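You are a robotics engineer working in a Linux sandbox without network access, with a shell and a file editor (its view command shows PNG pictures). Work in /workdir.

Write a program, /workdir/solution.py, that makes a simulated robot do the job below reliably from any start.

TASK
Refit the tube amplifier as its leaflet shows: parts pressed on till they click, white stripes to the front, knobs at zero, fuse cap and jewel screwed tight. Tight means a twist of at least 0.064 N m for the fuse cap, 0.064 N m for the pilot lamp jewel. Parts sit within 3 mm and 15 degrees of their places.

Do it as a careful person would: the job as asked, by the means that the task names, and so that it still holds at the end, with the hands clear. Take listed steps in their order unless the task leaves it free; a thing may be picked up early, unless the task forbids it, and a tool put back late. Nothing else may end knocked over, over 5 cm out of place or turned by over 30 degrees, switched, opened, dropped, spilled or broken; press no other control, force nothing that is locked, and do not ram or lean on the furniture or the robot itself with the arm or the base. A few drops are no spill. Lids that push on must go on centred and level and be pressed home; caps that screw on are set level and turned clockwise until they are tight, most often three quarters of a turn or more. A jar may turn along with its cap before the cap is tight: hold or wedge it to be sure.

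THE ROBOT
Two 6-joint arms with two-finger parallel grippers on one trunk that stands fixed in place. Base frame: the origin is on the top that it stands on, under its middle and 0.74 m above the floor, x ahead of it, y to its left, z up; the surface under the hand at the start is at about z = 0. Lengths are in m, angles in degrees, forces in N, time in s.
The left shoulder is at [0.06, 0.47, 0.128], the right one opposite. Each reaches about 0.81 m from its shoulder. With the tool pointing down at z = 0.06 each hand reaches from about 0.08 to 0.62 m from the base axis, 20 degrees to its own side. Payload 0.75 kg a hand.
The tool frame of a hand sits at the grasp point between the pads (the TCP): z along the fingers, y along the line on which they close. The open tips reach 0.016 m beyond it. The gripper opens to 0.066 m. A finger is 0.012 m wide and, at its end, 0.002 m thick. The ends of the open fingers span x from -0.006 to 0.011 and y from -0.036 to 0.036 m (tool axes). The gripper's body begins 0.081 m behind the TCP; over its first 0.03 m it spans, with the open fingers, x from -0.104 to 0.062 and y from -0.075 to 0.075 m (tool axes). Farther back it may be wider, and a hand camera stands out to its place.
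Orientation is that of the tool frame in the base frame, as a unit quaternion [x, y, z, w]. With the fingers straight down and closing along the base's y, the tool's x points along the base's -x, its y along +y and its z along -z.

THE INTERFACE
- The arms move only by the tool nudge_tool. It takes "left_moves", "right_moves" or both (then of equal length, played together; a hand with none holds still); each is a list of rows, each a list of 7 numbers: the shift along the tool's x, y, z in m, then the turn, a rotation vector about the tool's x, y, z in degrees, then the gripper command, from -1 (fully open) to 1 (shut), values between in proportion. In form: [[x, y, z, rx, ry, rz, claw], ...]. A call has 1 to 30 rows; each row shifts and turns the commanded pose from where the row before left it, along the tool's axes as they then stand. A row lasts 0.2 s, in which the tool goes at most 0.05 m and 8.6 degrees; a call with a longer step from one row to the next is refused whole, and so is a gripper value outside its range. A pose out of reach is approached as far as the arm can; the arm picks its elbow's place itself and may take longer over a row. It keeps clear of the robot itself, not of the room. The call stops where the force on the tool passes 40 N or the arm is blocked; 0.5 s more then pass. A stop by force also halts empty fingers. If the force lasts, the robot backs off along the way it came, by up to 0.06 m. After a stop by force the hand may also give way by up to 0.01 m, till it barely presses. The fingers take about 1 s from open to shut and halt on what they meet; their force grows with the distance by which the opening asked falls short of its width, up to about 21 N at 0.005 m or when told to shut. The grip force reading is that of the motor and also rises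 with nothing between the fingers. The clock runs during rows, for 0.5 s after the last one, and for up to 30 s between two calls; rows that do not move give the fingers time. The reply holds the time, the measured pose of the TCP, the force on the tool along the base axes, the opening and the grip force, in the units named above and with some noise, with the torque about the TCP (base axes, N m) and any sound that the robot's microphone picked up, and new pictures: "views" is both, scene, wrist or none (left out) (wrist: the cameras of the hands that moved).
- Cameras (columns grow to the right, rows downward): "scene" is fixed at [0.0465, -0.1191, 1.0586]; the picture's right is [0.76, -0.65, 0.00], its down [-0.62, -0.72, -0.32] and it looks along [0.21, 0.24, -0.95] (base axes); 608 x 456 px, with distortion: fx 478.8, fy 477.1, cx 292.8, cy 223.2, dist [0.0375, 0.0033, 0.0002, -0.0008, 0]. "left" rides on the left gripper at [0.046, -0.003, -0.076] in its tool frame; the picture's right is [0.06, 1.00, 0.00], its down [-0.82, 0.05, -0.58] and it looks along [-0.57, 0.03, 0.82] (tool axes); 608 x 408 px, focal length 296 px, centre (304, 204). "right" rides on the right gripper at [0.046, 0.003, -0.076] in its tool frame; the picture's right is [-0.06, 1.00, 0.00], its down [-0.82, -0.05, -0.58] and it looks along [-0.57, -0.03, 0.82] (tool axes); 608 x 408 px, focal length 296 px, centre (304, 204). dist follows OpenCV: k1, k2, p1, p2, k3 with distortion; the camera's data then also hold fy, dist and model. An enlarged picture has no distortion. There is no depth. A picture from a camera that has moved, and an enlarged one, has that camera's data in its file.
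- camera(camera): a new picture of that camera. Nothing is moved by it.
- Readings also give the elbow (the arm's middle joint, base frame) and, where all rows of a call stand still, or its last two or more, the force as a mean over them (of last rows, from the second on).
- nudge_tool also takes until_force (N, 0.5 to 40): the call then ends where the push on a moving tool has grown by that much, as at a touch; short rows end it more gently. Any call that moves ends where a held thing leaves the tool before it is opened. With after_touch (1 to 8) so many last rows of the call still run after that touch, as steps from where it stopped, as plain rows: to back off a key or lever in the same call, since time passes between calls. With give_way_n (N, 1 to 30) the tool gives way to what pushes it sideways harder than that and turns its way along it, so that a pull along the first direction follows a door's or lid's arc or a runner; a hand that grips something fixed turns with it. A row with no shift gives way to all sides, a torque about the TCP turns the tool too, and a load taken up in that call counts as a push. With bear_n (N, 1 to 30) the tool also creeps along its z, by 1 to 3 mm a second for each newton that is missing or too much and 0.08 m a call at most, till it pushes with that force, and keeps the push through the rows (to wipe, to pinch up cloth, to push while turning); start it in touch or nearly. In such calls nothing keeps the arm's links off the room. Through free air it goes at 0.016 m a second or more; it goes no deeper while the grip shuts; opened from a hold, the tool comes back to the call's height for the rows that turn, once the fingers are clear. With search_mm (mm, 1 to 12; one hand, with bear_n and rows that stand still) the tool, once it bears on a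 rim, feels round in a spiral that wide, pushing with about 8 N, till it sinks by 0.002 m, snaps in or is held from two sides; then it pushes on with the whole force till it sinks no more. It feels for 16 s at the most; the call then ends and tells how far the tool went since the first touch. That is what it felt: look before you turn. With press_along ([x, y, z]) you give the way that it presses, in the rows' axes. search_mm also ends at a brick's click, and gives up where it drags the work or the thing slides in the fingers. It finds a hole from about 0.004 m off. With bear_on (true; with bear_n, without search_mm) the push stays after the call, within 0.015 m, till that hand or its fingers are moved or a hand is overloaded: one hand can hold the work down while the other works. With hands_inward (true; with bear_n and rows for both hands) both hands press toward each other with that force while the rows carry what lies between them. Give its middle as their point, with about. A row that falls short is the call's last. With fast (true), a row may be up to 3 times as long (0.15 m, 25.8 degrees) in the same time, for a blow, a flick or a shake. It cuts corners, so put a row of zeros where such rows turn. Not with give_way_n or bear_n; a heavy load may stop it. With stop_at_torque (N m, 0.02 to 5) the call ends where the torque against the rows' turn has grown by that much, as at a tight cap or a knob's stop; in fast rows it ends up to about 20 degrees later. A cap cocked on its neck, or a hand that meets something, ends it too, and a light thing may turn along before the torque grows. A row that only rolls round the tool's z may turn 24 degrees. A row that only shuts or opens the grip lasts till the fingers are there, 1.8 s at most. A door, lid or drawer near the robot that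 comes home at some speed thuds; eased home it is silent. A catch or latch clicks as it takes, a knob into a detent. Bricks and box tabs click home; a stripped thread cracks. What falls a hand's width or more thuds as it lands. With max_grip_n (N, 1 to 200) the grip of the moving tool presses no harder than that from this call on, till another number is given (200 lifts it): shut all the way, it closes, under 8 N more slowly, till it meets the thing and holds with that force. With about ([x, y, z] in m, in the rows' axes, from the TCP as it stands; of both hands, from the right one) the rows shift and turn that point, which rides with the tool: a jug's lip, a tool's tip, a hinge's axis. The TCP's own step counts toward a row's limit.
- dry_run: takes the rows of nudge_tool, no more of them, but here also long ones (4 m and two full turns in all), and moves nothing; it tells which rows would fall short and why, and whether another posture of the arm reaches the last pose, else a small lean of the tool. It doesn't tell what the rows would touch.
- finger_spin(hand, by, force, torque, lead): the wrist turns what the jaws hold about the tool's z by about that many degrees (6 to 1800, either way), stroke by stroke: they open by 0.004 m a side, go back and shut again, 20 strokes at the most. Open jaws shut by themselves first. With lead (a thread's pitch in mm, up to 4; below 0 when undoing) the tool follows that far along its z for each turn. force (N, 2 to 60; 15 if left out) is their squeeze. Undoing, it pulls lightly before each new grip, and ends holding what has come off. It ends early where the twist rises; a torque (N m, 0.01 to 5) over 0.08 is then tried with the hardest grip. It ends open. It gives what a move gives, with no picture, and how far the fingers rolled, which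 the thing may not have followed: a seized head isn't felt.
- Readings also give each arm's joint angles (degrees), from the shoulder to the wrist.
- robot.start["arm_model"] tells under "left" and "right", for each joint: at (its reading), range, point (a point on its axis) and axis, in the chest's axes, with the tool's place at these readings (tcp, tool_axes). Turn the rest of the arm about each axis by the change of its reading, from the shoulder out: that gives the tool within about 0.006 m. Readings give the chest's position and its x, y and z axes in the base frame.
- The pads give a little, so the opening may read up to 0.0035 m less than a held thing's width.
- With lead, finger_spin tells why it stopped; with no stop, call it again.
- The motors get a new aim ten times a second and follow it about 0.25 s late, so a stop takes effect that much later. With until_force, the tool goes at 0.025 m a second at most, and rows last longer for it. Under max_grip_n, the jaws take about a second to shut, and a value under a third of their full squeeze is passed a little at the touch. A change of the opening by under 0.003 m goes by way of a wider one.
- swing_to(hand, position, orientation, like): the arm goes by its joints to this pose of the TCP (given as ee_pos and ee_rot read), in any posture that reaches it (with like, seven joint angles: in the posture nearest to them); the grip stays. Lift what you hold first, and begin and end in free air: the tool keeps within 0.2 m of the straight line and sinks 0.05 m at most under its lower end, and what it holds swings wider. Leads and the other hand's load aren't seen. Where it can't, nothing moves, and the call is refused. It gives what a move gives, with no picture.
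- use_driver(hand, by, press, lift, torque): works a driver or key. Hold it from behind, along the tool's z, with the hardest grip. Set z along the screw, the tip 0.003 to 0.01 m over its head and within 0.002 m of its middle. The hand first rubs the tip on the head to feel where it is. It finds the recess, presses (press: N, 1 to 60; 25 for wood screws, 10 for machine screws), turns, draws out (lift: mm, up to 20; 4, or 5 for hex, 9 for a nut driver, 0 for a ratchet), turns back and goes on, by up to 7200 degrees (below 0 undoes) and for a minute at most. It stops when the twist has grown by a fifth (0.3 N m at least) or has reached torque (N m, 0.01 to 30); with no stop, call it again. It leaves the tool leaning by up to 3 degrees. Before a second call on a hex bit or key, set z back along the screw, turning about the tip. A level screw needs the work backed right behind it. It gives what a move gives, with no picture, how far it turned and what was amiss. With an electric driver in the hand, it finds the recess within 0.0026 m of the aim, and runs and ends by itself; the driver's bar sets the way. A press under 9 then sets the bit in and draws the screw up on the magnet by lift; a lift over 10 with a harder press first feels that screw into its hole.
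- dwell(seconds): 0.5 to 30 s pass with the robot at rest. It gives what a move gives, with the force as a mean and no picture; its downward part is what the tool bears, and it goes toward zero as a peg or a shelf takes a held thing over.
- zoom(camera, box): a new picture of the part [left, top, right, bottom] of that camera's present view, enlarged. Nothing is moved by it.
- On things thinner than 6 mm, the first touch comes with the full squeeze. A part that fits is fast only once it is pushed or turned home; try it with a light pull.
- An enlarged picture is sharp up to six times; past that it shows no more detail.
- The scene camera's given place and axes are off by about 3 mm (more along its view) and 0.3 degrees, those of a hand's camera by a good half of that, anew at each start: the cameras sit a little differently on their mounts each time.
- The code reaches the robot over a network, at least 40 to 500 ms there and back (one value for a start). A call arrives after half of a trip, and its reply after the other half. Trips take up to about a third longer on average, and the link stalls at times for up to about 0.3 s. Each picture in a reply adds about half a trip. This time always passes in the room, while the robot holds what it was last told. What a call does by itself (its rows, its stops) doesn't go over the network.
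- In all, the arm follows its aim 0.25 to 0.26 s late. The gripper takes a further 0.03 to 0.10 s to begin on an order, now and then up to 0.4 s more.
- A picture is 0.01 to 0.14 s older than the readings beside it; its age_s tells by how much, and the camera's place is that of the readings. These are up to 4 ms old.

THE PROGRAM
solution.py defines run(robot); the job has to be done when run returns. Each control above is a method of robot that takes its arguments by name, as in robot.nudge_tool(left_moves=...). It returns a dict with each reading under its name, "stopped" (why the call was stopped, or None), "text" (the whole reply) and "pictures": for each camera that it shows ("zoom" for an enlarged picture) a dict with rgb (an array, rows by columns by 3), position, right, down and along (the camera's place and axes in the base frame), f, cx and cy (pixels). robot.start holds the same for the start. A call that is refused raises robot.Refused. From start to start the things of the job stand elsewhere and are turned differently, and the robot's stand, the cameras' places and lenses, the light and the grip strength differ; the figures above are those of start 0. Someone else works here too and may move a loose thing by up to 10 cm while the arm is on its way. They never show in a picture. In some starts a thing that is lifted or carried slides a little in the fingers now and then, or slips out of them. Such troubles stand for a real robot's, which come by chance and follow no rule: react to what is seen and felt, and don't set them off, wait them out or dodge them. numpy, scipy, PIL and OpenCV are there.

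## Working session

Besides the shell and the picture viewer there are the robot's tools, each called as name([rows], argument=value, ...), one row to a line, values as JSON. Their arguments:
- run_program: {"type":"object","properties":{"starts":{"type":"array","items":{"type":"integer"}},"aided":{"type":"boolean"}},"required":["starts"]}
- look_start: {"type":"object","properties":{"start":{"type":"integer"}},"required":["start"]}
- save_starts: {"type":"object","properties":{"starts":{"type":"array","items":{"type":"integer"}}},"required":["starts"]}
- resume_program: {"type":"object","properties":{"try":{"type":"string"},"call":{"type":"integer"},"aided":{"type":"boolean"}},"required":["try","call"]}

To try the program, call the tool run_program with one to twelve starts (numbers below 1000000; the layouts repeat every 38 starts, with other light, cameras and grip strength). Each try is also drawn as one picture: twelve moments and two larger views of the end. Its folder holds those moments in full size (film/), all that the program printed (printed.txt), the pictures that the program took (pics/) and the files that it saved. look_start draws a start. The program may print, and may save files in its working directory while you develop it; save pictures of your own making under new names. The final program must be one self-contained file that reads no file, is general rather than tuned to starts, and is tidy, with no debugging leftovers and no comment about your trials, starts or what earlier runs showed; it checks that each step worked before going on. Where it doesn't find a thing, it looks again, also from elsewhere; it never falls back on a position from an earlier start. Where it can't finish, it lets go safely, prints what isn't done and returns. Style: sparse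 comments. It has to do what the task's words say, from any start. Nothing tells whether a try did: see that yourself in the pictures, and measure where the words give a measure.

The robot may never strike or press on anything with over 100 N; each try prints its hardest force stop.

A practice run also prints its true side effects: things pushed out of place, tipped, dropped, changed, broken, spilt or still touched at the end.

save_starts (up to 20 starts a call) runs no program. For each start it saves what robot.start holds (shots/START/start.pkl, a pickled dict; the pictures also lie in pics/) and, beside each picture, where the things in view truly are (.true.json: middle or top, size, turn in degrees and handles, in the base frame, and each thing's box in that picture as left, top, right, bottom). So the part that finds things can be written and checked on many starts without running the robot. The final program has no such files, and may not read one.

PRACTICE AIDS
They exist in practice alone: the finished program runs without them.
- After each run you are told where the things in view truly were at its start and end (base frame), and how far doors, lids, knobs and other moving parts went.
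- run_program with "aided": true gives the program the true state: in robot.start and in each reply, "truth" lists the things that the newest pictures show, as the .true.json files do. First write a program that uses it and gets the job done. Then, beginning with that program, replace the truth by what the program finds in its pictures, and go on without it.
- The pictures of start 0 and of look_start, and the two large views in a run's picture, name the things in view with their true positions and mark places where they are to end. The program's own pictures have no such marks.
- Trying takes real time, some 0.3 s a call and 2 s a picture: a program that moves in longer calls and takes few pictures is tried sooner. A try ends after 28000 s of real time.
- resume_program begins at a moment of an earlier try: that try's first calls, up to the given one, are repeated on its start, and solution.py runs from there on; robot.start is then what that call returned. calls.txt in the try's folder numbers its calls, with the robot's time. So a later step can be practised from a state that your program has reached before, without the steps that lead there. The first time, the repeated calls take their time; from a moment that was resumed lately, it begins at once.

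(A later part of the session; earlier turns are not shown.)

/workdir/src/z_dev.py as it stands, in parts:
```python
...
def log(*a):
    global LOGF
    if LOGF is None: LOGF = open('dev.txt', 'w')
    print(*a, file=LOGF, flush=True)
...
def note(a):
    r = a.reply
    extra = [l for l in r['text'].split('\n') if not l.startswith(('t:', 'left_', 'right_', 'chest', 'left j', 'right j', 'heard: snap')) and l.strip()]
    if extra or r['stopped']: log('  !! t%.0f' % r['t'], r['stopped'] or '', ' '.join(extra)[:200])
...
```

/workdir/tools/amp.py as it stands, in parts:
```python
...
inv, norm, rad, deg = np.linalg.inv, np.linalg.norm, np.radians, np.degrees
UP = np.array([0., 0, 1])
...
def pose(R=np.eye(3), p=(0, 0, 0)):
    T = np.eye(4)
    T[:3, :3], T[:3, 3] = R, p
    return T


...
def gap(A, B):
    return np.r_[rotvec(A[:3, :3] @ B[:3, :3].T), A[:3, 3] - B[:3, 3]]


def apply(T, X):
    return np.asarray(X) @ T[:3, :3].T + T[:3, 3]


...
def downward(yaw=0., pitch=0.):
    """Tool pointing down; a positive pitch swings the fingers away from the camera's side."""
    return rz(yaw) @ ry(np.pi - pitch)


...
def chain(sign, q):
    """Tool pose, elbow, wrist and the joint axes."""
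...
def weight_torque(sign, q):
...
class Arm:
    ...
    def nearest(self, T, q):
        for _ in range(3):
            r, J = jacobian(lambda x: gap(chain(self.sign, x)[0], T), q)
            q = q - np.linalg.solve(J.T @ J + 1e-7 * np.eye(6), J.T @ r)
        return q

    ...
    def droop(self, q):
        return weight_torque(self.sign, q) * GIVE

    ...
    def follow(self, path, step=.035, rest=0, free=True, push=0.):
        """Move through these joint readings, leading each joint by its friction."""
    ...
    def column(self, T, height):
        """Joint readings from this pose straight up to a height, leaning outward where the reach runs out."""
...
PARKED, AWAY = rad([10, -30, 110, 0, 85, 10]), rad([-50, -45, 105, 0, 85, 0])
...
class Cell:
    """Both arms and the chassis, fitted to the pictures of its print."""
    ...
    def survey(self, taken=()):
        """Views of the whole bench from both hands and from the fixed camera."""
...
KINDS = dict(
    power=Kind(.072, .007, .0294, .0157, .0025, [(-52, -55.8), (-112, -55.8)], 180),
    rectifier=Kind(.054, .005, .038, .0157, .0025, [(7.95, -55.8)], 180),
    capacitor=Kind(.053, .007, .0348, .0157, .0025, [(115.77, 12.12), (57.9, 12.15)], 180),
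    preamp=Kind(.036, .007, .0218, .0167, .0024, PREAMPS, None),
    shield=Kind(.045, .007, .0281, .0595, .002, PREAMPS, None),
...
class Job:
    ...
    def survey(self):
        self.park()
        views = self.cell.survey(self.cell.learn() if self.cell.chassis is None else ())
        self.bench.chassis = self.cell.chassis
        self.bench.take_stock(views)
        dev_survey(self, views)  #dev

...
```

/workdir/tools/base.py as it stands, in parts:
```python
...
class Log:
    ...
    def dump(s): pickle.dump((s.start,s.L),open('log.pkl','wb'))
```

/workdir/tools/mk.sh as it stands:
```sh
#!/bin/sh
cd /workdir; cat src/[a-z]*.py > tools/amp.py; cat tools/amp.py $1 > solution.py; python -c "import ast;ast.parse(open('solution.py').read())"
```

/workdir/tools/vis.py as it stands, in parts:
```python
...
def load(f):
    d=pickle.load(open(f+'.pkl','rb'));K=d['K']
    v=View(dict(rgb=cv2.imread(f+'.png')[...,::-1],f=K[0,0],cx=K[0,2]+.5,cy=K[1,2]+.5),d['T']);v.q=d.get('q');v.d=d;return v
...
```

View /workdir/tmp/a.png

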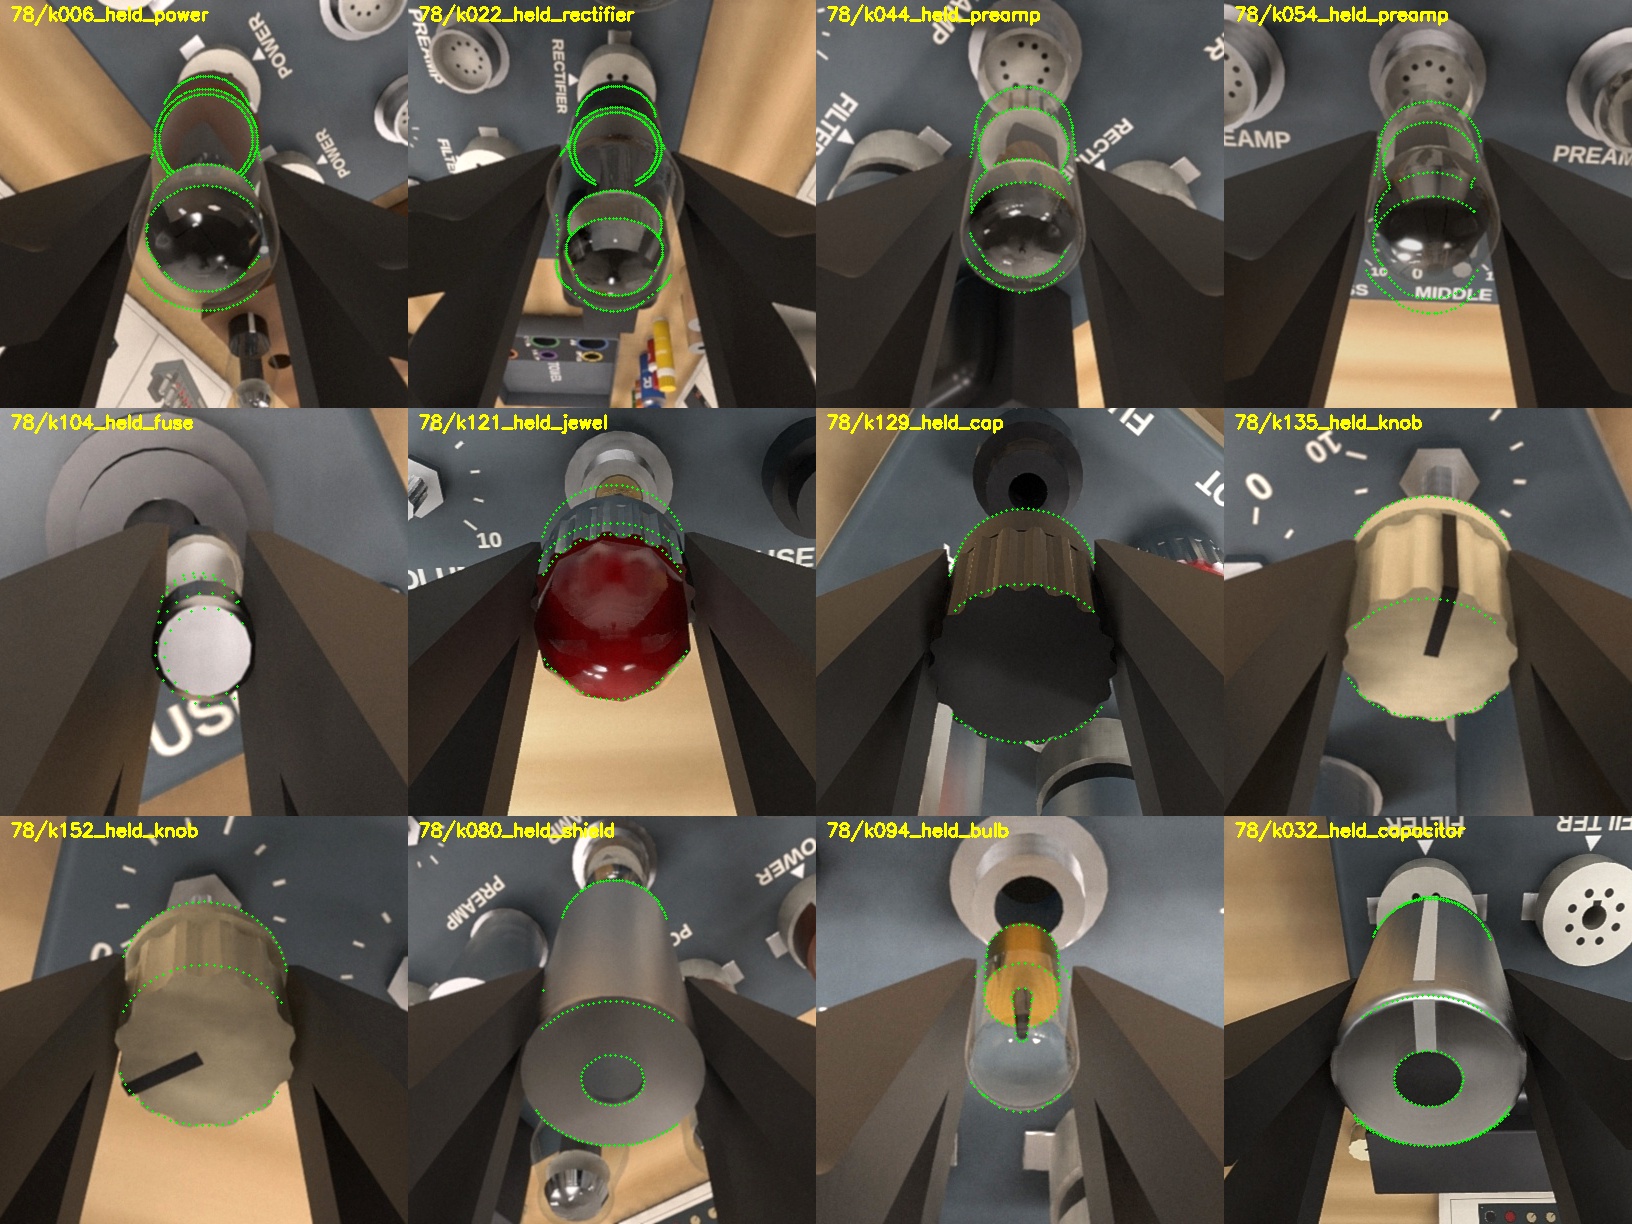

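```bash
cd /workdir && cat > tools/sum.py <<'EOF'
import sys,re
for f in sys.argv[1:]:
    print('#',f);cur=''
    for l in open(f+'/dev.txt'):
        w=l.split()
        if not w: continue
        if l.startswith('====='):
            print(cur);cur='%s%s %s c%s p%s%s:'%(w[1],w[2],w[3][0],w[5],w[7],' stage' if 'stage' in l else '')
        elif w[0]=='examine': cur+=' ex'+w[-1][1:]
        elif w[0]=='refit':
            v=[float(x) for x in re.findall(r'-?\d+\.\d*',l)];cur+=' [%.0f° %.1f %.1f %s]'%(v[1],v[3],v[5],w[-1][1:])
        elif w[0]=='plunge': cur+=' '+w[3]
        elif w[0]=='press': cur=re.sub(r' P[^ ]*$','',cur)+' P%s:%s%s'%(w[1],w[2],'!' if 'snap' in l else '')
        elif w[0]=='pnp' and 'None' in l: cur+=' nopnp'
        elif w[0]=='SURVEY': cur+=' SURVEY'+l[l.index('missing')+7:l.index('scores')]
        elif w[0] in('TROUBLE','SHIELD','travel','tighten','neck','roll','shield') or w[0]=='!!' and 'torque' not in l: cur+=' <'+l.strip()[:60]+'>'
    print(cur)
EOF
python tools/sum.py runs/027_start76 runs/027_start80 | cut -c1-330
```

```text
# runs/027_start76
 SURVEY [] 
power0 l c0.0 p0: ex.43 [-0° 0.6 -1.1 .27] -1.1 P0:-0.7!
power1 l c0.9 p0: ex.47 [0° 0.4 -0.2 .25] 1.2 P5:-1.3!
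rectifier0 l c0.0 p0: ex.40 [-2° -2.2 -0.7 .25] 3.8 [-1° -0.6 -0.0 .25] 9.0 3.3 5.7 6.3 [-0° -0.0 -0.1 .26] 6.5 4.4 6.5 <TROUBLE the rectifier does not go in> [0° -0.1 0.1 .30] SURVEY ['rectifier']  <TROUBLE no rectifier is seen> SURVEY ['rectifier']  <TROUBLE no rectifier is seen> SURVEY ['rectifier'] 
capacitor0 l c2.3 p-8: ex.53 nopnp [-0° -0.4 0.9 .53] 9.4 nopnp [-0° -0.2 -0.0 .55] 2.7 P15:-1.1!
capacitor1 l c0.7 p0: ex.35 <TROUBLE the capacitor was missed> SURVEY ['rectifier', 'capacitor']  <TROUBLE no capacitor is seen> SURVEY ['rectifier', 'capacitor']  <TROUBLE no capacitor is seen> SURVEY ['rectifier', 'capacitor'] 
preamp0 l c0.0 p0: ex.53 [0° 1.1 -0.9 .42] -0.8 P0:0.1!
preamp1 l c0.7 p0: ex.52 [1° -1.7 -5.8 .21] 6.0 [0° -0.4 1.7 .19] 4.1 2.2 P20:10.1 3.0 P20:9.8 3.1 [0° -0.2 -0.3 .19] 5.4 6.4 4.8 <TROUBLE the preamp does not go in> [1° 1.4 1.3 .12] SURVEY ['rectifier', 'capacitor', 'preamp'] 
preamp1 l c0.7 p0: ex.50 [1° -2.7 -4.1 .20] 1.9 P20:10.2 [1° -0.2 0.9 .20] 0.5 P20:9.5 2.4 P20:9.1 2.9 P20:9.3 3.0 P20:9.2 [0° -0.1 -0.0 .18] 1.4 P20:8.8 2.1 P20:8.8 2.2 P20:9.0 <TROUBLE the preamp does not go in> [1° 2.1 0.4 .10] SURVEY ['rectifier', 'capacitor', 'preamp']  <TROUBLE no preamp is seen> SURVEY ['rectifier', 'capa
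shield0 l c0.0 p0: ex.30 [1° 1.7 -1.1 .41] <shield short 1.6> P5:-1.9!
shield1 r c5.7 p0 stage: ex.63 [1° -0.5 0.9 .30]
shield1 l c1.7 p0: ex.16 <TROUBLE the shield is not where it was seen> SURVEY ['rectifier', 'capacitor', 'preamp'] 
shield1 l c1.7 p0: ex.31 [1° 0.7 -2.1 .31] <shield short 1.1> P5:-1.6!
shield2 r c7.1 p-16 stage: ex.59 [0° 1.0 -0.0 .24]
shield2 l c1.7 p0: ex.11 <TROUBLE the shield is not where it was seen> SURVEY ['rectifier', 'capacitor', 'preamp'] 
shield2 l c1.7 p0: ex.33 [1° 1.1 -1.4 .37] <shield short 0.1> P5:-1.5!
bulb0 l c0.2 p0: ex.36 [0° 0.1 -0.2 .33] -0.6 P0:-0.1!
fuse0 l c0.2 p0: ex.58 [0° -1.4 -1.4 .17] 8.5 [1° 0.2 -1.3 .26] 7.2 5.2 0.9 P0:2.7
jewel0 r c8.3 p-8 stage: ex.43 [0° -0.6 0.5 .42]
jewel0 l c3.8 p0: ex.36 [0° 1.4 -2.0 .34] <neck depth -0.7> <roll range 50.0 29.999999999999996> <!! t2802  heard: pop> <tighten 2.4 False -0.05 heard: pop>
cap0 r c4.4 p0: ex.57 [0° 1.6 -0.7 .21] <neck depth 4.3> <roll range 14.999999999999998 45.0> <tighten 3.5 False -0.13>
knob0 r c4.7 p0 stage: ex.48 [-0° -1.7 -3.5 .02]
knob0 l c1.0 p0: ex.46 [-0° 2.7 -2.4 .26] 0.2 P20:-0.9!
knob1 r c5.7 p0 stage: ex.52 [2° -0.5 3.1 .22]
knob1 l c2.0 p0: ex.46 [1° 0.1 -0.4 .35] 0.9 P5:-1.6!
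knob2 r c6.7 p-8 stage: ex.53 [-1° 1.6 0.4 .23]
knob2 l c2.6 p-8: ex.47 [-0° -0.4 -0.7 .31] -0.3 P0:-2.2!
knob3 r c5.5 p-8: ex.55 [0° 1.0 -0.4 .31] -0.1 P5:-1.1!
knob4 r c5.2 p8 stage: ex.51 [-2° -1.2 2.8 .25]
knob4 l c1.0 p0: ex.45 [4° -0.1 0.3 .25] 5.4 [0° 0.0 0.2 .27] -0.2 P5:-2.1!
# runs/027_start80
 SURVEY [] 
power0 l c0.0 p0: ex.33 [-2° -2.7 -0.2 .17] 7.3 [5° 4.4 -4.0 .19] 1.0 P15:2.2!
power1 l c0.9 p0: ex.39 [0° 0.6 -0.9 .19] 0.2 P0:-0.4!
rectifier0 l c1.0 p8: ex.43 <TROUBLE the rectifier has slipped out> SURVEY ['rectifier']  <TROUBLE no rectifier is seen> SURVEY ['rectifier']  <TROUBLE no rectifier is seen> SURVEY ['rectifier'] 
capacitor0 l c8.1 p-24: <!! t568  heard: thud> <!! t573  heard: thud> ex.48 [-0° -0.4 -1.1 .61] -0.1 P0:-1.3!
capacitor1 l c2.5 p8: ex.41
capacitor1 l c1.5 p8: ex.47 [2° 1.1 1.0 .31] 2.7 P15:-1.5!
preamp0 l c0.2 p0: ex.51 [1° -3.0 -2.9 .16] 2.0 P20:7.1 [1° -1.7 -0.6 .13] 6.6 8.3 6.7 7.1 [-0° -0.4 0.4 .12] 6.0 5.9 7.5 <TROUBLE the preamp does not go in> [-1° 2.8 3.0 .15] SURVEY ['rectifier', 'preamp'] 
preamp0 l c0.2 p0: ex.50 [2° -2.4 -3.0 .18] 0.9 P20:8.2 [2° 1.5 -0.8 .13] 2.4 P20:8.6 1.8 P15:0.1!
preamp1 l c0.7 p0: ex.52 [2° -2.6 -3.1 .18] 1.5 P20:9.6 [1° -0.8 1.8 .20] 0.9 P20:7.6 -0.1 P20:7.5 1.4 P20:7.6 0.7 P20:7.2 [1° -0.1 1.2 .18] 0.2 P20:6.4 0.4 P20:6.6 -0.3 P20:6.6 <TROUBLE the preamp does not go in> [2° -0.5 2.7 .22] SURVEY ['rectifier', 'preamp']  <TROUBLE no preamp is seen> SURVEY ['rectifier', 'preamp']  <TROUB
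shield0 r c1.2 p8: ex.58 <TROUBLE the shield was missed> SURVEY ['rectifier', 'preamp', 'shield'] 
shield0 r c1.3 p8: ex.63 [-1° 1.4 0.6 .57] <shield short 1.4> P10:-0.8!
shield1 l c4.4 p16: ex.59 [-0° -0.7 0.1 .53] <shield short 0.4> P5:-0.4! <TROUBLE no shield is seen> SURVEY ['rectifier', 'preamp', 'shield']  <TROUBLE no shield is seen> SURVEY ['rectifier', 'preamp', 'shield']  <TROUBLE no shield is seen> SURVEY ['rectifier', 'preamp', 'shield'] 
bulb0 l c1.0 p-8: ex.20 <TROUBLE the bulb is not where it was seen> SURVEY ['rectifier', 'preamp', 'shield'] 
bulb0 l c1.0 p-8: ex.35 [0° 1.1 -0.5 .33] 5.1 [-0° 0.1 -0.4 .37] 1.7 P5:-0.4!
fuse0 l c4.1 p16: ex.50 nopnp [-1° -2.1 2.6 .25] 5.2 nopnp [0° -0.4 1.3 .26] 7.0 <TROUBLE out of reach> [2° 0.1 -0.1 .36] SURVEY ['rectifier', 'preamp', 'shield', 'fuse']  <TROUBLE no fuse is seen> SURVEY ['rectifier', 'preamp', 'shield', 'fuse']  <TROUBLE no fuse is seen> SURVEY ['rectifier', 'preamp', 'shield', 'fuse'] 
jewel0 r c12.3 p16 stage: ex.44 [0° 0.8 -0.1 .36]
jewel0 r c6.8 p0: ex.34 [0° -0.0 -1.4 .25] <neck depth 3.4> <roll range 10.0 25.0> <tighten 1.9 False -0.11>
cap0 r c8.1 p8 stage: ex.59 ex.65 [0° 2.4 0.0 .47]
cap0 r c3.7 p0: ex.25 <TROUBLE the cap is not where it was seen> SURVEY ['rectifier', 'preamp', 'shield', 'fuse'] 
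cap0 r c3.7 p0: ex.01 <TROUBLE the cap is not where it was seen> SURVEY ['rectifier', 'preamp', 'shield', 'fuse'] 
knob0 l c2.0 p0: ex.51 [-0° 1.2 0.1 .13] 7.8 [1° -0.8 2.9 .14] 2.9 P20:6.8 3.9 3.4 3.2 [0° 0.5 -0.3 .13] 4.9 4.6 2.1 P20:7.0 <TROUBLE the knob does not go in> [-3° 3.0 3.5 0.01] SURVEY ['rectifier', 'preamp', 'shield', 'fuse'] 
knob0 l c1.0 p0: ex.24 <TROUBLE the knob is not where it was seen> SURVEY ['rectifier', 'preamp', 'shield', 'fuse'] 
knob0 l c1.0 p0: ex.30 [-2° -3.2 -4.3 .03] -0.4 P20:-2.4 [-2° -0.6 -3.0 .10] 1.7 P20:0.0 0.6 P20:-0.2 1.1 P20:-0.2 1.6 P20:-0.4 [1° -0.2 -5.8 .05] 2.1 P20:5.1 2.9 P20:4.7 0.3 P20:4.7 <TROUBLE the knob does not go in> [-2° -0.6 2.4 .08] SURVEY ['rectifier', 'preamp', 'shield', 'fuse'] 
knob1 r c3.9 p8: ex.52 [0° 0.1 0.1 .39] 9.4 [-0° -0.1 0.2 .41] 4.9 -0.8 P10:-1.4!
knob2 r c2.4 p0: ex.52 [-3° -0.9 -2.0 .29] 0.2 P10:0.2!
knob3 r c3.8 p-8: ex0.09 <TROUBLE the knob is not where it was seen> SURVEY ['rectifier', 'preamp', 'shield', 'fuse'] 
knob3 r c3.5 p0: ex.51 [-3° 1.1 -1.6 .31] 0.5 P10:-0.5!
knob4 r c3.6 p-8: ex.46 [-0° 0.6 -1.1 .35] 1.4 P5:-1.0!
```

```bash
cd /workdir && grep -h -B3 "was missed" runs/027*/dev.txt | cut -c1-120; grep -h "^grip" runs/027*/dev.txt | awk '{w[$2]=w[$2]" "$4} END{for(k in w) print k,w[k]}'; ls runs/027_start76 | grep ex_ | tr '\n' ' '; echo; ls runs/027_start80 | grep ex_ | tr '\n' ' '; python tools/sum.py runs/027_start79 | cut -c1-260 | head -24
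```

```text
examine capacitor [ 0.01 -0.12  0.49] score 0.35
mark capacitor -8 (0.66) was (0.94)
grip capacitor w 0.0 [ 0.23 -0.43 -0.26 -0.61  0.66 -0.29]
TROUBLE the capacitor was missed
--
  !! t3698  stops so far: 3, the hardest at 46 N
grip jewel w 28.8 [-0.15 -0.98  0.42  2.9   0.42  2.14]
  !! t3700  stops so far: 3, the hardest at 46 N
TROUBLE the jewel was missed
--
  !! t4048  stops so far: 3, the hardest at 46 N
grip cap w 26.0 [ 0.15  0.27 -0.52  0.33 -0.05  0.82]
  !! t4050  stops so far: 3, the hardest at 46 N
TROUBLE the cap was missed
--
===== shield 0 right cost 1.2 pitch 8 [ 0.49 -0.13  0.  ]  t 1791
examine shield [ 2.19  1.4  -1.2 ] score 0.58
grip shield w 0.0 [ 0.03  0.03  0.07 -0.    0.79  0.29]
TROUBLE the shield was missed
preamp  19.8 19.8 20.0 19.9 20.3 19.9 20.3 20.3 20.0 20.0 20.0 20.0
cap  22.4 22.6 21.1 26.0 21.3
capacitor  33.6 0.0 33.5 33.5 33.8 33.8 33.5 33.8
jewel  22.1 22.7 22.6 28.8 21.3 21.3
bulb  10.9 10.9 11.0 11.1
rectifier  34.2 34.3 34.0 33.2
power  27.4 27.4 27.3 27.3 27.5 27.5 27.3 27.3
shield  27.0 26.9 28.0 28.0 27.8 27.7 28.1 26.9 28.1 26.9 28.3 28.0 28.0 28.3 27.0 0.0 26.7 27.5
knob  20.6 20.6 20.2 20.8 20.8 20.3 19.5 20.6 20.5 20.3 20.3 20.7 19.1 20.7 19.9 20.3 19.9 20.7 20.7 20.5 20.5 20.5 20.0 19.8 18.5 18.1 18.4 20.8 19.2 20.0 20.5
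fuse  5.0 5.1 4.9
k002_ex_power.pkl k008_ex_power.pkl k014_ex_rectifier.pkl k031_ex_capacitor.pkl k041_ex_capacitor.pkl k045_ex_preamp.pkl k051_ex_preamp.pkl k066_ex_preamp.pkl k085_ex_shield.pkl k091_ex_shield.pkl k093_ex_shield.pkl k095_ex_shield.pkl k101_ex_shield.pkl k103_ex_shield.pkl k105_ex_shield.pkl k111_ex_bulb.pkl k117_ex_fuse.pkl k127_ex_jewel.pkl k129_ex_jewel.pkl k135_ex_cap.pkl k141_ex_knob.pkl k143_ex_knob.pkl k149_ex_knob.pkl k151_ex_knob.pkl k157_ex_knob.pkl k159_ex_knob.pkl k165_ex_knob.pkl k171_ex_knob.pkl k173_ex_knob.pkl 
k002_ex_power.pkl k012_ex_power.pkl k018_ex_rectifier.pkl k024_ex_capacitor.pkl k030_ex_capacitor.pkl k031_ex_capacitor.pkl k037_ex_preamp.pkl k052_ex_preamp.pkl k062_ex_preamp.pkl k082_ex_shield.pkl k084_ex_shield.pkl k090_ex_shield.pkl k099_ex_bulb.pkl k101_ex_bulb.pkl k111_ex_fuse.pkl k124_ex_jewel.pkl k126_ex_jewel.pkl k132_ex_cap.pkl k133_ex_cap.pkl k135_ex_cap.pkl k137_ex_cap.pkl k139_ex_knob.pkl k154_ex_knob.pkl k156_ex_knob.pkl k171_ex_knob.pkl k181_ex_knob.pkl k187_ex_knob.pkl k189_ex_knob.pkl k195_ex_knob.pkl # runs/027_start79
 SURVEY [] 
power0 l c0.0 p0: ex.42 [-0° 0.1 -1.0 .24] -2.1 P0:-0.4!
power1 l c0.9 p0: ex.45 [-0° 0.5 -1.2 .21] 0.1 P0:-0.7!
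rectifier0 l c0.8 p8: ex.44 [0° 0.3 -0.2 .16] 3.6 [4° 0.4 -0.8 .21] -1.5 P5:0.4!
capacitor0 l c8.0 p-24: ex.50 [-0° -0.4 0.2 .65] 5.6 [-0° -0.2 -0.0 .66] 4.6 <TROUBLE out of reach> [0° 0.4 0.5 .56] SURVEY ['capacitor'] 
capacitor0 l c8.4 p-24: ex.54 [0° -1.1 0.3 .62] 5.0 [-1° -0.8 -0.2 .62] 0.5 P10:-1.1! <TROUBLE no capacitor is seen> SURVEY ['capacitor']  <TROUBLE no capacitor is seen> SURVEY ['capacitor']  <TROUBLE no capacitor is seen> SURVEY ['capacitor'] 
preamp0 l c0.2 p0: ex.49 [2° -3.1 -2.5 .19] 2.6 P20:-9.1 [0° 0.3 0.5 .07] -0.7 P20:-13.0 0.7 P20:-9.9 -1.6 P20:-9.9 -2.6 P20:-9.8 [1° 1.0 -2.6 .10] -0.7 P20:-6.7 -1.2 P20:-7.0 1.5 P20:-7.0 <TROUBLE the preamp does not go in> [-1° 2.6 1.1 .11] SURVEY ['capacito
preamp0 l c0.2 p0: ex.51 [1° -2.9 -3.8 .16] 1.2 P20:-6.7 [-0° 1.4 2.3 .11] 1.0 P20:-12.0 -2.7 P20:-12.3 0.5 P20:-12.2 -1.4 P20:-12.0 [-1° 1.6 2.6 .17] -3.2 P20:-14.7 0.4 P20:-14.5 0.8 P20:-14.6 <TROUBLE the preamp does not go in> [-2° -2.0 -3.8 .16] SURVEY ['c
preamp0 l c0.2 p0: ex.52 [1° -2.9 -3.8 .19] 4.3 [0° 0.1 -0.0 .19] 2.3 P20:-9.8 -1.9 P20:-10.0 -0.7 P20:-10.0 0.3 P20:-10.1 [-1° 1.1 -0.7 .09] -0.9 P20:-9.3 0.9 P20:-9.4 -2.4 P20:-9.0 <TROUBLE the preamp does not go in> [-1° 0.3 -0.8 .09] SURVEY ['capacitor', '
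shield0 r c1.0 p8: ex.68 [0° 0.9 0.5 .51] <shield short 1.4> P10:-0.4!
shield1 r c5.7 p0 stage: ex.64 [-4° -0.7 3.7 .11]
shield1 l c1.7 p0: ex.61 [1° -1.1 1.3 .25] <shield short -0.3> P15:-25.1 <SHIELD FAILED>
shield2 r c5.7 p0 stage: ex.43 [2° 2.3 1.7 .21]
shield2 l c1.7 p0: ex.59 [0° -1.4 1.1 .43] <shield short 0.4> P5:-1.7!
bulb0 l c0.9 p0: ex.37 [-0° -0.9 -0.5 .41] <!! t3260  heard: pop> -1.1
fuse0 l c4.6 p-16: ex.38 <!! t3295 stopped in row 6 (left hand): the force on the tool> <TROUBLE stopped in row 6 (left hand): the force on the tool > <!! t3296  stops so far: 1, the hardest at 45 N> <!! t3303  stops so far: 1, the hardest at 45 N> <!! t3307  
fuse0 l c4.6 p-16: <!! t3411  stops so far: 1, the hardest at 45 N> <!! t3418  stops so far: 1, the hardest at 45 N> ex.33 <!! t3421  stops so far: 1, the hardest at 45 N> <!! t3423 stopped in row 6 (left hand): the force on the tool> <TROUBLE stopped in row 6
fuse0 l c4.6 p-16: <!! t3542  stops so far: 2, the hardest at 45 N> <!! t3549  stops so far: 2, the hardest at 45 N> ex.46 <!! t3552  stops so far: 2, the hardest at 45 N> <!! t3554  stops so far: 2, the hardest at 45 N> <!! t3556  stops so far: 2, the hardest
jewel0 r c3.8 p0: <!! t3674  stops so far: 3, the hardest at 46 N> <!! t3681  stops so far: 3, the hardest at 46 N> <!! t3682  stops so far: 3, the hardest at 46 N> ex.53 <!! t3686  stops so far: 3, the hardest at 46 N> <!! t3688  stops so far: 3, the hardest 
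cap0 r c6.8 p-8 stage: <!! t4031  stops so far: 3, the hardest at 46 N> <!! t4038  stops so far: 3, the hardest at 46 N> <!! t4040  stops so far: 3, the hardest at 46 N> ex.52 <!! t4043  stops so far: 3, the hardest at 46 N> <!! t4045  stops so far: 3, the har
cap0 r c6.8 p8 stage: <!! t4166  stops so far: 3, the hardest at 46 N> <!! t4173  stops so far: 3, the hardest at 46 N> <!! t4175  stops so far: 3, the hardest at 46 N> ex.20 <TROUBLE the cap is not where it was seen> <!! t4177  stops so far: 3, the hardest at
cap0 r c6.8 p8 stage: <!! t4294  stops so far: 3, the hardest at 46 N> <!! t4301  stops so far: 3, the hardest at 46 N> ex.16 <TROUBLE the cap is not where it was seen> <!! t4303  stops so far: 3, the hardest at 46 N> <!! t4310  stops so far: 3, the hardest at
knob0 r c4.7 p0 stage: <!! t4422  stops so far: 3, the hardest at 46 N> <!! t4429  stops so far: 3, the hardest at 46 N> ex.47 <!! t4431  stops so far: 3, the hardest at 46 N> <!! t4433  stops so far: 3, the hardest at 46 N> <!! t4434  stops so far: 3, the har
```

```bash
cd /workdir && a=runs/027_start76; b=runs/027_start80; python tools/kv.py 4 1 $a/k041_ex* $b/k082_ex* $a/k091_ex* $a/k085_ex* $b/k099_ex* $b/k133_ex* $b/k154_ex* $b/k187_ex* $a/k051_ex* $b/k002_ex* $b/k018_ex* $b/k126_ex*; grep -A12 -B3 "k04[12]\|=== capacitor 1" $a/dev.txt | head -12 | cut -c1-120
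```

```text
press 10 -0.3 
press 15 -1.1 heard: snap
check capacitor [ 1.7  -1.84  2.1 ] score 0.65 mark 2 (0.61) heard: snap
===== capacitor 1 left cost 0.7 pitch 0 [0.4  0.49 0.  ]  t 746
examine capacitor [ 0.01 -0.12  0.49] score 0.35
mark capacitor -8 (0.66) was (0.94)
grip capacitor w 0.0 [ 0.23 -0.43 -0.26 -0.61  0.66 -0.29]
TROUBLE the capacitor was missed
SURVEY k042 34 views; missing ['rectifier', 'capacitor'] scores [0.75 0.74 0.72 0.7  0.7  0.65 0.65 0.63 0.66 0.62 0.62]
TROUBLE no capacitor is seen
SURVEY k043 34 views; missing ['rectifier', 'capacitor'] scores [0.74 0.73 0.72 0.71 0.7  0.66 0.65 0.64 0.65 0.62 0.64]
TROUBLE no capacitor is seen
```

View /workdir/tmp/a.png

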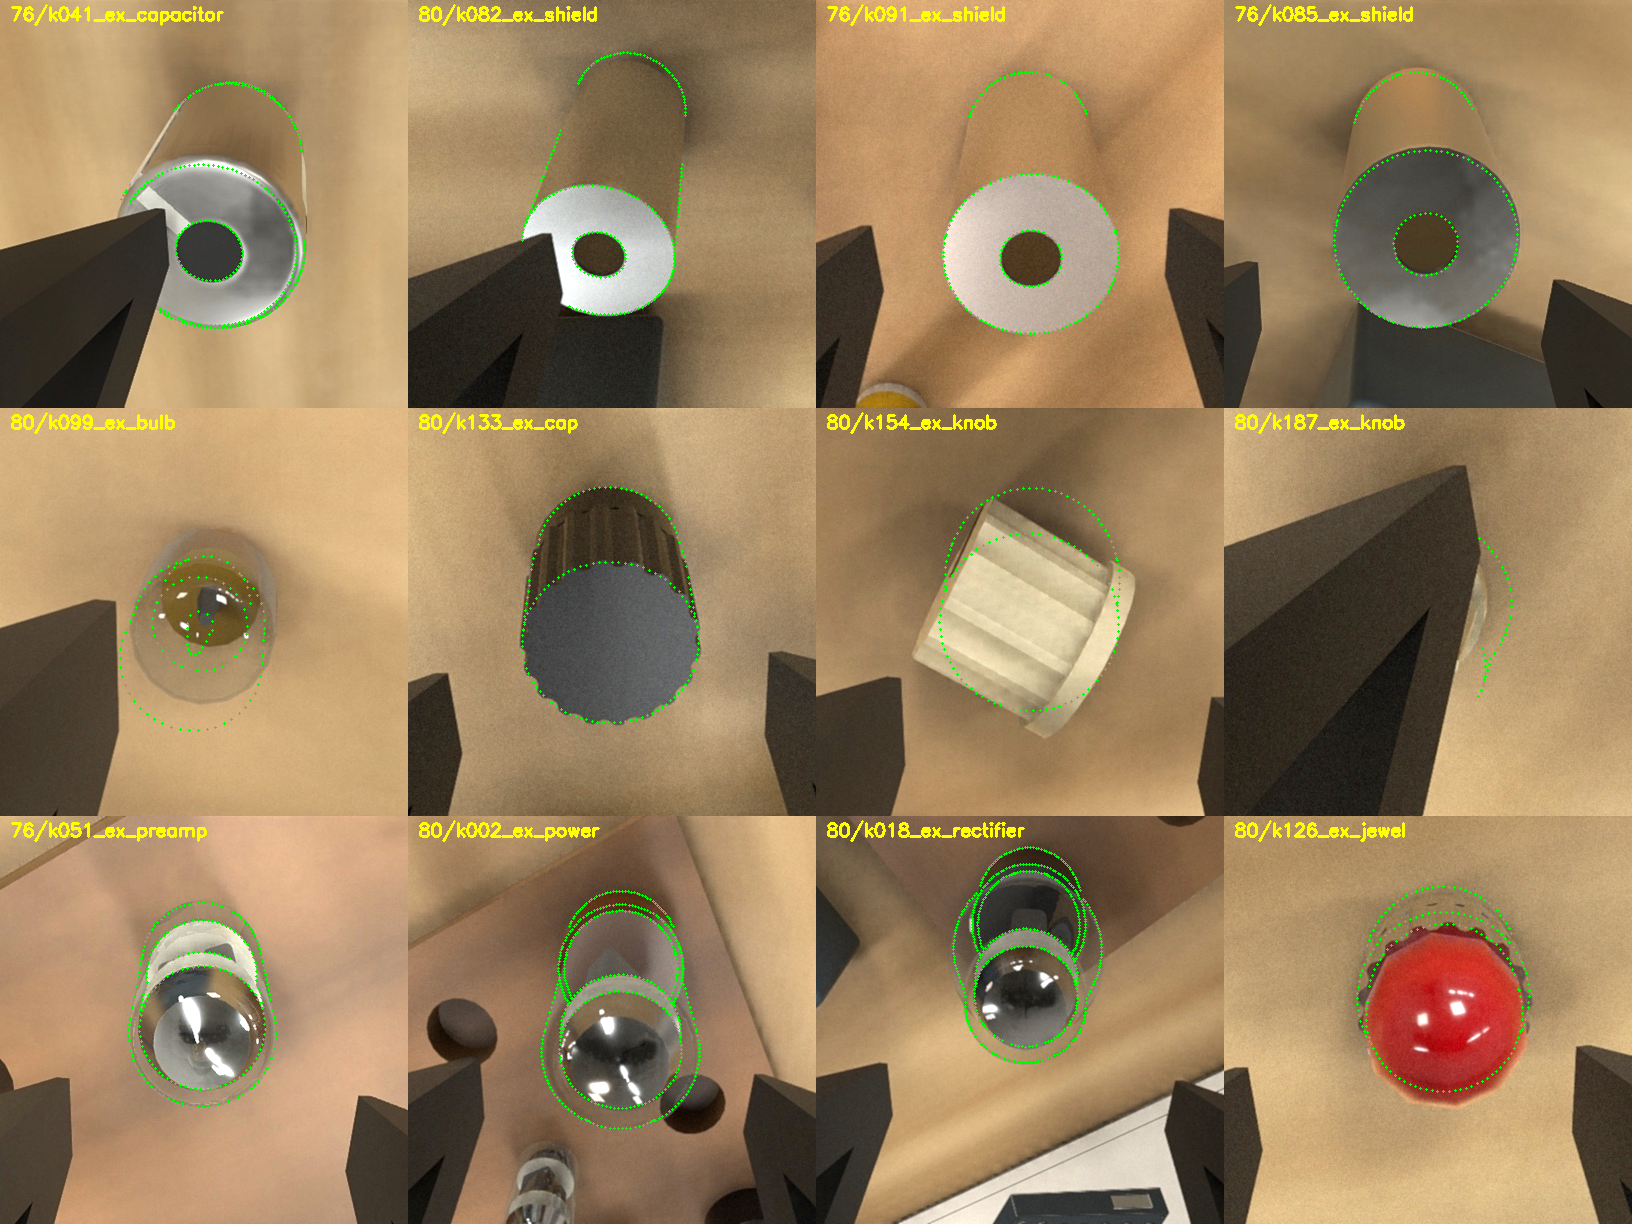

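```bash
cd /workdir && cat > tmp/x.py <<'EOF'
import sys; sys.path.insert(0,'/workdir/tools')
from kv import *
for s in (76,78,79,80):
    S=pickle.load(open(sorted(glob.glob(f'runs/027_start{s}/k*survey.pkl'))[0],'rb'));o=[]
    for f in sorted(glob.glob(f'runs/027_start{s}/k*_ex_*.pkl')):
        d=pickle.load(open(f,'rb'))
        k=int(np.argmin([norm(chain(sg,d['q'])[0][:3,3]-d['T'][:3,3]) for sg in(-1,1)]));sg=2*k-1
        e=S['errors'][k];H=chain(sg,d['q']+e[:6]+e[12:]*weight_torque(sg,d['q']))[0]
        p=apply(d['P0'],UP*KINDS[d['kind']].hold);m=(H[:3,3]+H[:3,2]*KINDS[d['kind']].depth*-1+H[:3,0]*.002-p)*1000
        if norm(m[:2])>4: o.append('%s %s miss %s q %s'%(f[-20:-4],'LR'[k],m.round(0),deg(d['q']).round(0)))
    print(s,*o,sep='\n')
EOF
python tmp/x.py
```

```text
76
041_ex_capacitor L miss [-18.  -3.  54.] q [ -3.  -2. 117.  -1.  63.  79.]
6/k066_ex_preamp L miss [ 0. -6. 57.] q [ 16. -12. 128.  -1.  62.  93.]
6/k085_ex_shield L miss [ 6. -2. 55.] q [75. 55. 26. -0. 96. 93.]
6/k091_ex_shield R miss [-5.  4. 57.] q [35. 29. 75.  1. 77. 83.]
6/k093_ex_shield L miss [ 8. -0. 57.] q [78. 27. 76. -1. 74. 85.]
6/k095_ex_shield L miss [10. -1. 57.] q [77. 27. 76.  0. 74. 85.]
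6/k101_ex_shield R miss [-5.  2. 55.] q [ 39.  57.  24.  15.  91. 119.]
6/k103_ex_shield L miss [ 8. -0. 58.] q [78. 28. 75. -1. 75. 86.]
t76/k111_ex_bulb L miss [-5.  1. 50.] q [  2.  27.  85.  -1.  66. 100.]
t76/k117_ex_fuse L miss [-5.  3. 46.] q [ 41. -10. 134.  -1.  54.  88.]
76/k127_ex_jewel R miss [  6. -16.  61.] q [ 34.  57.  31.   6.  86. 143.]
76/k129_ex_jewel L miss [ 5.  0. 64.] q [78. 29. 78. -1. 70. 86.]
t76/k143_ex_knob L miss [-5. -2. 51.] q [80. 30. 81. -2. 67. 97.]
t76/k151_ex_knob R miss [-17.  26.  50.] q [ 80.  32.  78.  -2.  68. -12.]
t76/k157_ex_knob R miss [-5. 11. 58.] q [ 51.  14. 105.  -9.  63. -71.]
t76/k159_ex_knob R miss [-9. 19. 51.] q [78. 36. 70.  2. 79. 24.]
t76/k165_ex_knob R miss [-5.  0. 56.] q [ 50.  16. 102.   8.  58. 116.]
t76/k173_ex_knob R miss [-9. 25. 49.] q [79. 32. 78. -2. 68. 27.]
78
028_ex_capacitor R miss [-5. -1. 57.] q [86. 39. 54. -2. 87. 56.]
8/k076_ex_shield L miss [-6.  1. 62.] q [79. 27. 77. -2. 76. 86.]
8/k082_ex_shield R miss [-3.  8. 58.] q [ 26.  29.  74.  -2.  78. 147.]
8/k084_ex_shield L miss [-7.  1. 59.] q [79. 45. 45. -2. 90. 85.]
t78/k100_ex_fuse L miss [ 21. -12.  59.] q [37. 17. 97.  6. 79. 20.]
78/k117_ex_jewel R miss [-3.  4. 61.] q [ 36.  26.  85.  -2.  69. 136.]
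rt78/k123_ex_cap R miss [ 8.  4. 54.] q [ 46.   5. 118.  -7.  64. 149.]
t78/k131_ex_knob L miss [-19.   1.  55.] q [85. 57. 31. -3. 82.  2.]
t78/k146_ex_knob R miss [-10.  21.  58.] q [ 40.  43.  56.  -4.  81. -62.]
t78/k148_ex_knob L miss [-12.  -0.  50.] q [ 80.  47.  50.  -3.  83. -74.]
t78/k160_ex_knob L miss [-10.  -1.  45.] q [ 79.  48.  49.  -2.  84. -74.]
t78/k177_ex_knob R miss [-8. 13. 53.] q [ 53.   7. 115.  -5.  57. -97.]
t78/k184_ex_knob R miss [-8. 11. 51.] q [  53.    7.  115.   -5.   57. -102.]
t78/k191_ex_knob R miss [-11.  11.  51.] q [  62.   -1.  127.   -6.   54. -138.]
t78/k201_ex_knob R miss [-4. -4. 49.] q [ 49.  -1. 128.  -2.  37.   1.]
79
79/k002_ex_power L miss [ 0.  5. 65.] q [17. 11. 94. -1. 74. 87.]
024_ex_capacitor L miss [-0.  9. 69.] q [  1.  31.  70.  23.  70. 103.]
9/k063_ex_preamp L miss [ 3.  5. 63.] q [ 39.   7. 104.   0.  66. -83.]
9/k078_ex_preamp L miss [ 7.  7. 59.] q [ 24.  -3. 118.   1.  64. -88.]
9/k107_ex_shield R miss [-7.  9. 60.] q [ 79.  28.  76.  -1.  75. -60.]
t79/k127_ex_fuse L miss [ 8. -2. 53.] q [ 41.  -1. 124.  12.  43. 141.]
t79/k129_ex_fuse L miss [-7.  2. 52.] q [ 43.  -4. 127.  10.  41. 142.]
t79/k131_ex_fuse L miss [-6.  1. 50.] q [ 43.  -3. 127.   9.  41. 143.]
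79/k133_ex_jewel R miss [-6.  0. 52.] q [33. 35. 72. -0. 74. 93.]
rt79/k137_ex_cap R miss [-12.   7.  45.] q [ 51.   2. 123.  -9.  59. -64.]
rt79/k139_ex_cap R miss [-6.  1. 47.] q [ 46.   3. 121.  -4.  63. 149.]
rt79/k141_ex_cap R miss [-9.  3. 49.] q [ 48.   2. 122.  -6.  63. 141.]
t79/k143_ex_knob R miss [-4.  5. 45.] q [ 60.   3. 123.  -0.  54.  80.]
t79/k145_ex_knob R miss [-7.  6. 52.] q [ 80.  29.  81.  -3.  68. -70.]
t79/k156_ex_knob R miss [-13.  11.  51.] q [ 80.  30.  80.  -4.  68. -61.]
t79/k163_ex_knob R miss [-21.  28.  57.] q [ 80.  31.  77.  -4.  69. -67.]
t79/k169_ex_knob R miss [  3. -10.  46.] q [ 36.  26.  88.   9.  65. -81.]
t79/k175_ex_knob R miss [-9. -1. 45.] q [ 45.  16. 104.  -1.  60. 117.]
80
024_ex_capacitor L miss [ 6.  2. 65.] q [  6.   5. 111.   9.  86.  24.]
030_ex_capacitor L miss [ 7.  1. 73.] q [ 11. -35. 143.   1.  65. -25.]
0/k062_ex_preamp L miss [-3.  4. 61.] q [ 43.   9. 103.  -2.  69. -64.]
0/k082_ex_shield R miss [ 16. -19.  60.] q [  34.   50.   34.    5.  101. -145.]
t80/k099_ex_bulb L miss [ 2.  8. 51.] q [ 4. 26. 87.  1. 76. 13.]
t80/k111_ex_fuse L miss [-4. 14. 49.] q [ 47.  -4. 128.   2.  40. -12.]
80/k124_ex_jewel R miss [-0. -8. 63.] q [ 31.  54.  34.  14.  88. -79.]
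rt80/k137_ex_cap R miss [-5. -2. 68.] q [80. 27. 79. -5. 71. 90.]
t80/k139_ex_knob L miss [14.  1. 46.] q [78. 44. 57. -1. 81. 27.]
t80/k154_ex_knob L miss [ 9.  0. 45.] q [79. 42. 61. -1. 79. 50.]
t80/k156_ex_knob L miss [20.  4. 45.] q [77. 42. 61. -0. 79. 47.]
t80/k181_ex_knob R miss [-1. -7. 45.] q [ 55.   8. 116.  -1.  56. -30.]
t80/k187_ex_knob R miss [-13. -28.  30.] q [ 64.  -7. 139. -11.  52. -67.]
t80/k189_ex_knob R miss [ 4. -2. 58.] q [ 45.  11. 107.  -2.  59. -84.]
t80/k195_ex_knob R miss [-1. -5. 46.] q [ 64.  -5. 132. -10.  56. -56.]
```

```bash
cd /workdir && cat > tmp/e.py <<'EOF'
def run(robot):
    c=Cell(robot);rng=np.random.default_rng(0);D=[]
    def rec(a,tag,q):
        aimed=a.nearest(a.aim,a.q);off=aimed-a.q+a.droop(a.q);D.append((tag,a.q.copy(),aimed,a.aim.copy()))
        log(tag,'t%.0f'%a.reply['t'],'off',deg(off).round(1),'miss',(gap(chain(a.sign,a.q)[0],chain(a.sign,q)[0])[3:]*1000).round(0),'q',deg(a.q).round(0))
    a=c.arms[0];c.arms[1].follow([AWAY]);a.follow([PARKED],rest=2);rec(a,'park',PARKED)
    for i,(x,y,z,yaw) in enumerate([(.35,.1,.22,0),(.4,.45,.22,0),(.35,.1,.22,-150),(.4,.45,.22,90),(.35,.1,.22,0),(.4,.45,.22,0),(.33,-.05,.2,-20),(.4,.45,.22,0),(.33,-.07,.25,-60),(.4,.45,.22,0),(.33,-.1,.25,60),(.4,.45,.22,0),(.35,.1,.22,0),(.4,.45,.22,0)]):
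        T=pose(downward(rad(yaw)),[x,y,z]);p=a.column(T,z+.05)
        if p is None: log('none');continue
        a.follow(p[-1:]*2+p[::-1],rest=2);rec(a,'go %d'%i,p[0])
    pickle.dump(D,open('D.pkl','wb'))
EOF
sed -i "s/'chest', 'left j', 'right j', 'heard: snap')/'chest', 'left j', 'right j', 'heard: snap', 'stops so far')/" src/z_dev.py; sh tools/mk.sh tmp/e.py
```

```text
(no output)
```

run_program(starts=[76])

```text
start 76: the program ran to its end; ended at 83 s after 17 calls; force stops 0; side effects: none; picture: runs/028_start76/film.png
truly, at the start (base frame, m): cartridge fuse middle [0.267, 0.302, 0.02], turned 87.0 degrees; power tube middle [0.433, 0.4, 0.057], turned -73.0 degrees; power tube middle [0.375, 0.297, 0.057], turned -128.0 degrees; rectifier tube middle [0.429, 0.294, 0.052], turned -43.0 degrees; filter capacitor middle [0.155, 0.165, 0.038], turned -108.0 degrees; filter capacitor middle [0.406, 0.491, 0.038], turned 41.0 degrees; preamp tube middle [0.377, 0.35, 0.042], turned -93.0 degrees; tube shield middle [0.211, -0.086, 0.032], turned 23.0 degrees; preamp tube middle [0.326, 0.405, 0.042], turned -53.0 degrees; tube shield middle [0.461, -0.187, 0.032], turned -125.0 degrees; preamp tube middle [0.321, 0.299, 0.042], turned -13.0 degrees; tube shield middle [0.502, -0.046, 0.032], turned 40.0 degrees; amplifier knob middle [0.259, -0.134, 0.01], turned -146.0 degrees; amplifier knob middle [0.14, -0.155, 0.01], turned -95.0 degrees; amplifier knob middle [0.315, -0.13, 0.01], turned -30.0 degrees; amplifier knob middle [0.331, -0.194, 0.01], turned -122.0 degrees
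truly, at the end (base frame, m): cartridge fuse middle [0.267, 0.302, 0.02], turned 87.0 degrees; power tube middle [0.433, 0.4, 0.057], turned -73.0 degrees; power tube middle [0.375, 0.297, 0.057], turned -128.0 degrees; rectifier tube middle [0.429, 0.294, 0.052], turned -43.0 degrees; filter capacitor middle [0.155, 0.165, 0.038], turned -108.0 degrees; filter capacitor middle [0.406, 0.491, 0.038], turned 41.0 degrees; preamp tube middle [0.377, 0.35, 0.042], turned -93.0 degrees; tube shield middle [0.211, -0.086, 0.032], turned 23.0 degrees; preamp tube middle [0.326, 0.405, 0.042], turned -53.0 degrees; tube shield middle [0.461, -0.187, 0.032], turned -125.0 degrees; preamp tube middle [0.321, 0.299, 0.042], turned -13.0 degrees; tube shield middle [0.502, -0.046, 0.032], turned 40.0 degrees; amplifier knob middle [0.259, -0.134, 0.01], turned -146.0 degrees; amplifier knob middle [0.14, -0.155, 0.01], turned -95.0 degrees; amplifier knob middle [0.315, -0.13, 0.01], turned -30.0 degrees; amplifier knob middle [0.331, -0.194, 0.01], turned -122.0 degrees
```

```bash
cd /workdir && cat runs/028*/dev.txt
```

```text
park t5 off [ 0.8 -0.   0.1 -0.2 -0.3  0.7] miss [-1.  4. -0.] q [  9. -30. 110.   0.  85.   9.]
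go 0 t10 off [-0.  -0.7 -0.4  0.   0.1  0.2] miss [-4. -3. -4.] q [53. 23. 60. -0. 97. 52.]
go 1 t15 off [ 0.2  0.2  0.5  0.1 -0.5  0. ] miss [ 1.  0. -0.] q [ 3. -3. 95.  0. 88.  3.]
go 2 t21 off [-0.  -1.   0.3 -0.  -0.2 -0.1] miss [-3. -3. -2.] q [ 52.  23.  59.   0.  97. -98.]
go 3 t30 off [ 0.1  0.2 -0.1  0.1  0.1 -0. ] miss [ 1.  1. -4.] q [ 3. -3. 96. -0. 87. 94.]
go 4 t35 off [ 0.  -1.1  0.1  0.   0.1 -0.1] miss [-1. -3. -1.] q [52. 23. 59.  0. 97. 52.]
go 5 t40 off [-0.2  0.2  0.4  0.1 -0.2 -0.3] miss [ 1. -0.  0.] q [ 4. -3. 95. -0. 88.  4.]
go 6 t45 off [ 0.1 -0.9 -0.3  0.   0.2  0.1] miss [-1. -1.  1.] q [63. 44. 28.  0. 94. 43.]
go 7 t51 off [ 0.   0.2  0.3  0.   0.  -0.2] miss [ 1.  1. -0.] q [ 3. -3. 96. -0. 88.  3.]
go 8 t56 off [-0.1 -1.1  2.8 -0.  -1.3 -0.1] miss [-3. -3. -2.] q [64. 47. 15.  0. 94.  4.]
go 9 t62 off [-0.1  0.5  0.2  0.1 -0.3 -0.2] miss [-7.  2. -8.] q [ 3. -4. 98. -0. 87.  3.]
go 10 t68 off [-0.   2.  -2.9 -0.1  1.7  0.1] miss [-3. -1. -3.] q [ 65.  41.  30.   0.  77. 125.]
go 11 t74 off [-0.1  0.3  0.3  0.  -0.1 -0.3] miss [5. 1. 8.] q [ 3. -3. 93. -0. 89.  3.]
go 12 t79 off [-0.1 -1.   0.1  0.1  0.  -0. ] miss [-1. -2. -5.] q [52. 24. 59.  0. 97. 52.]
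go 13 t83 off [-0.1  0.3  0.1  0.1 -0.  -0.3] miss [ 1.  2. -3.] q [ 3. -3. 96. -0. 88.  3.]
```

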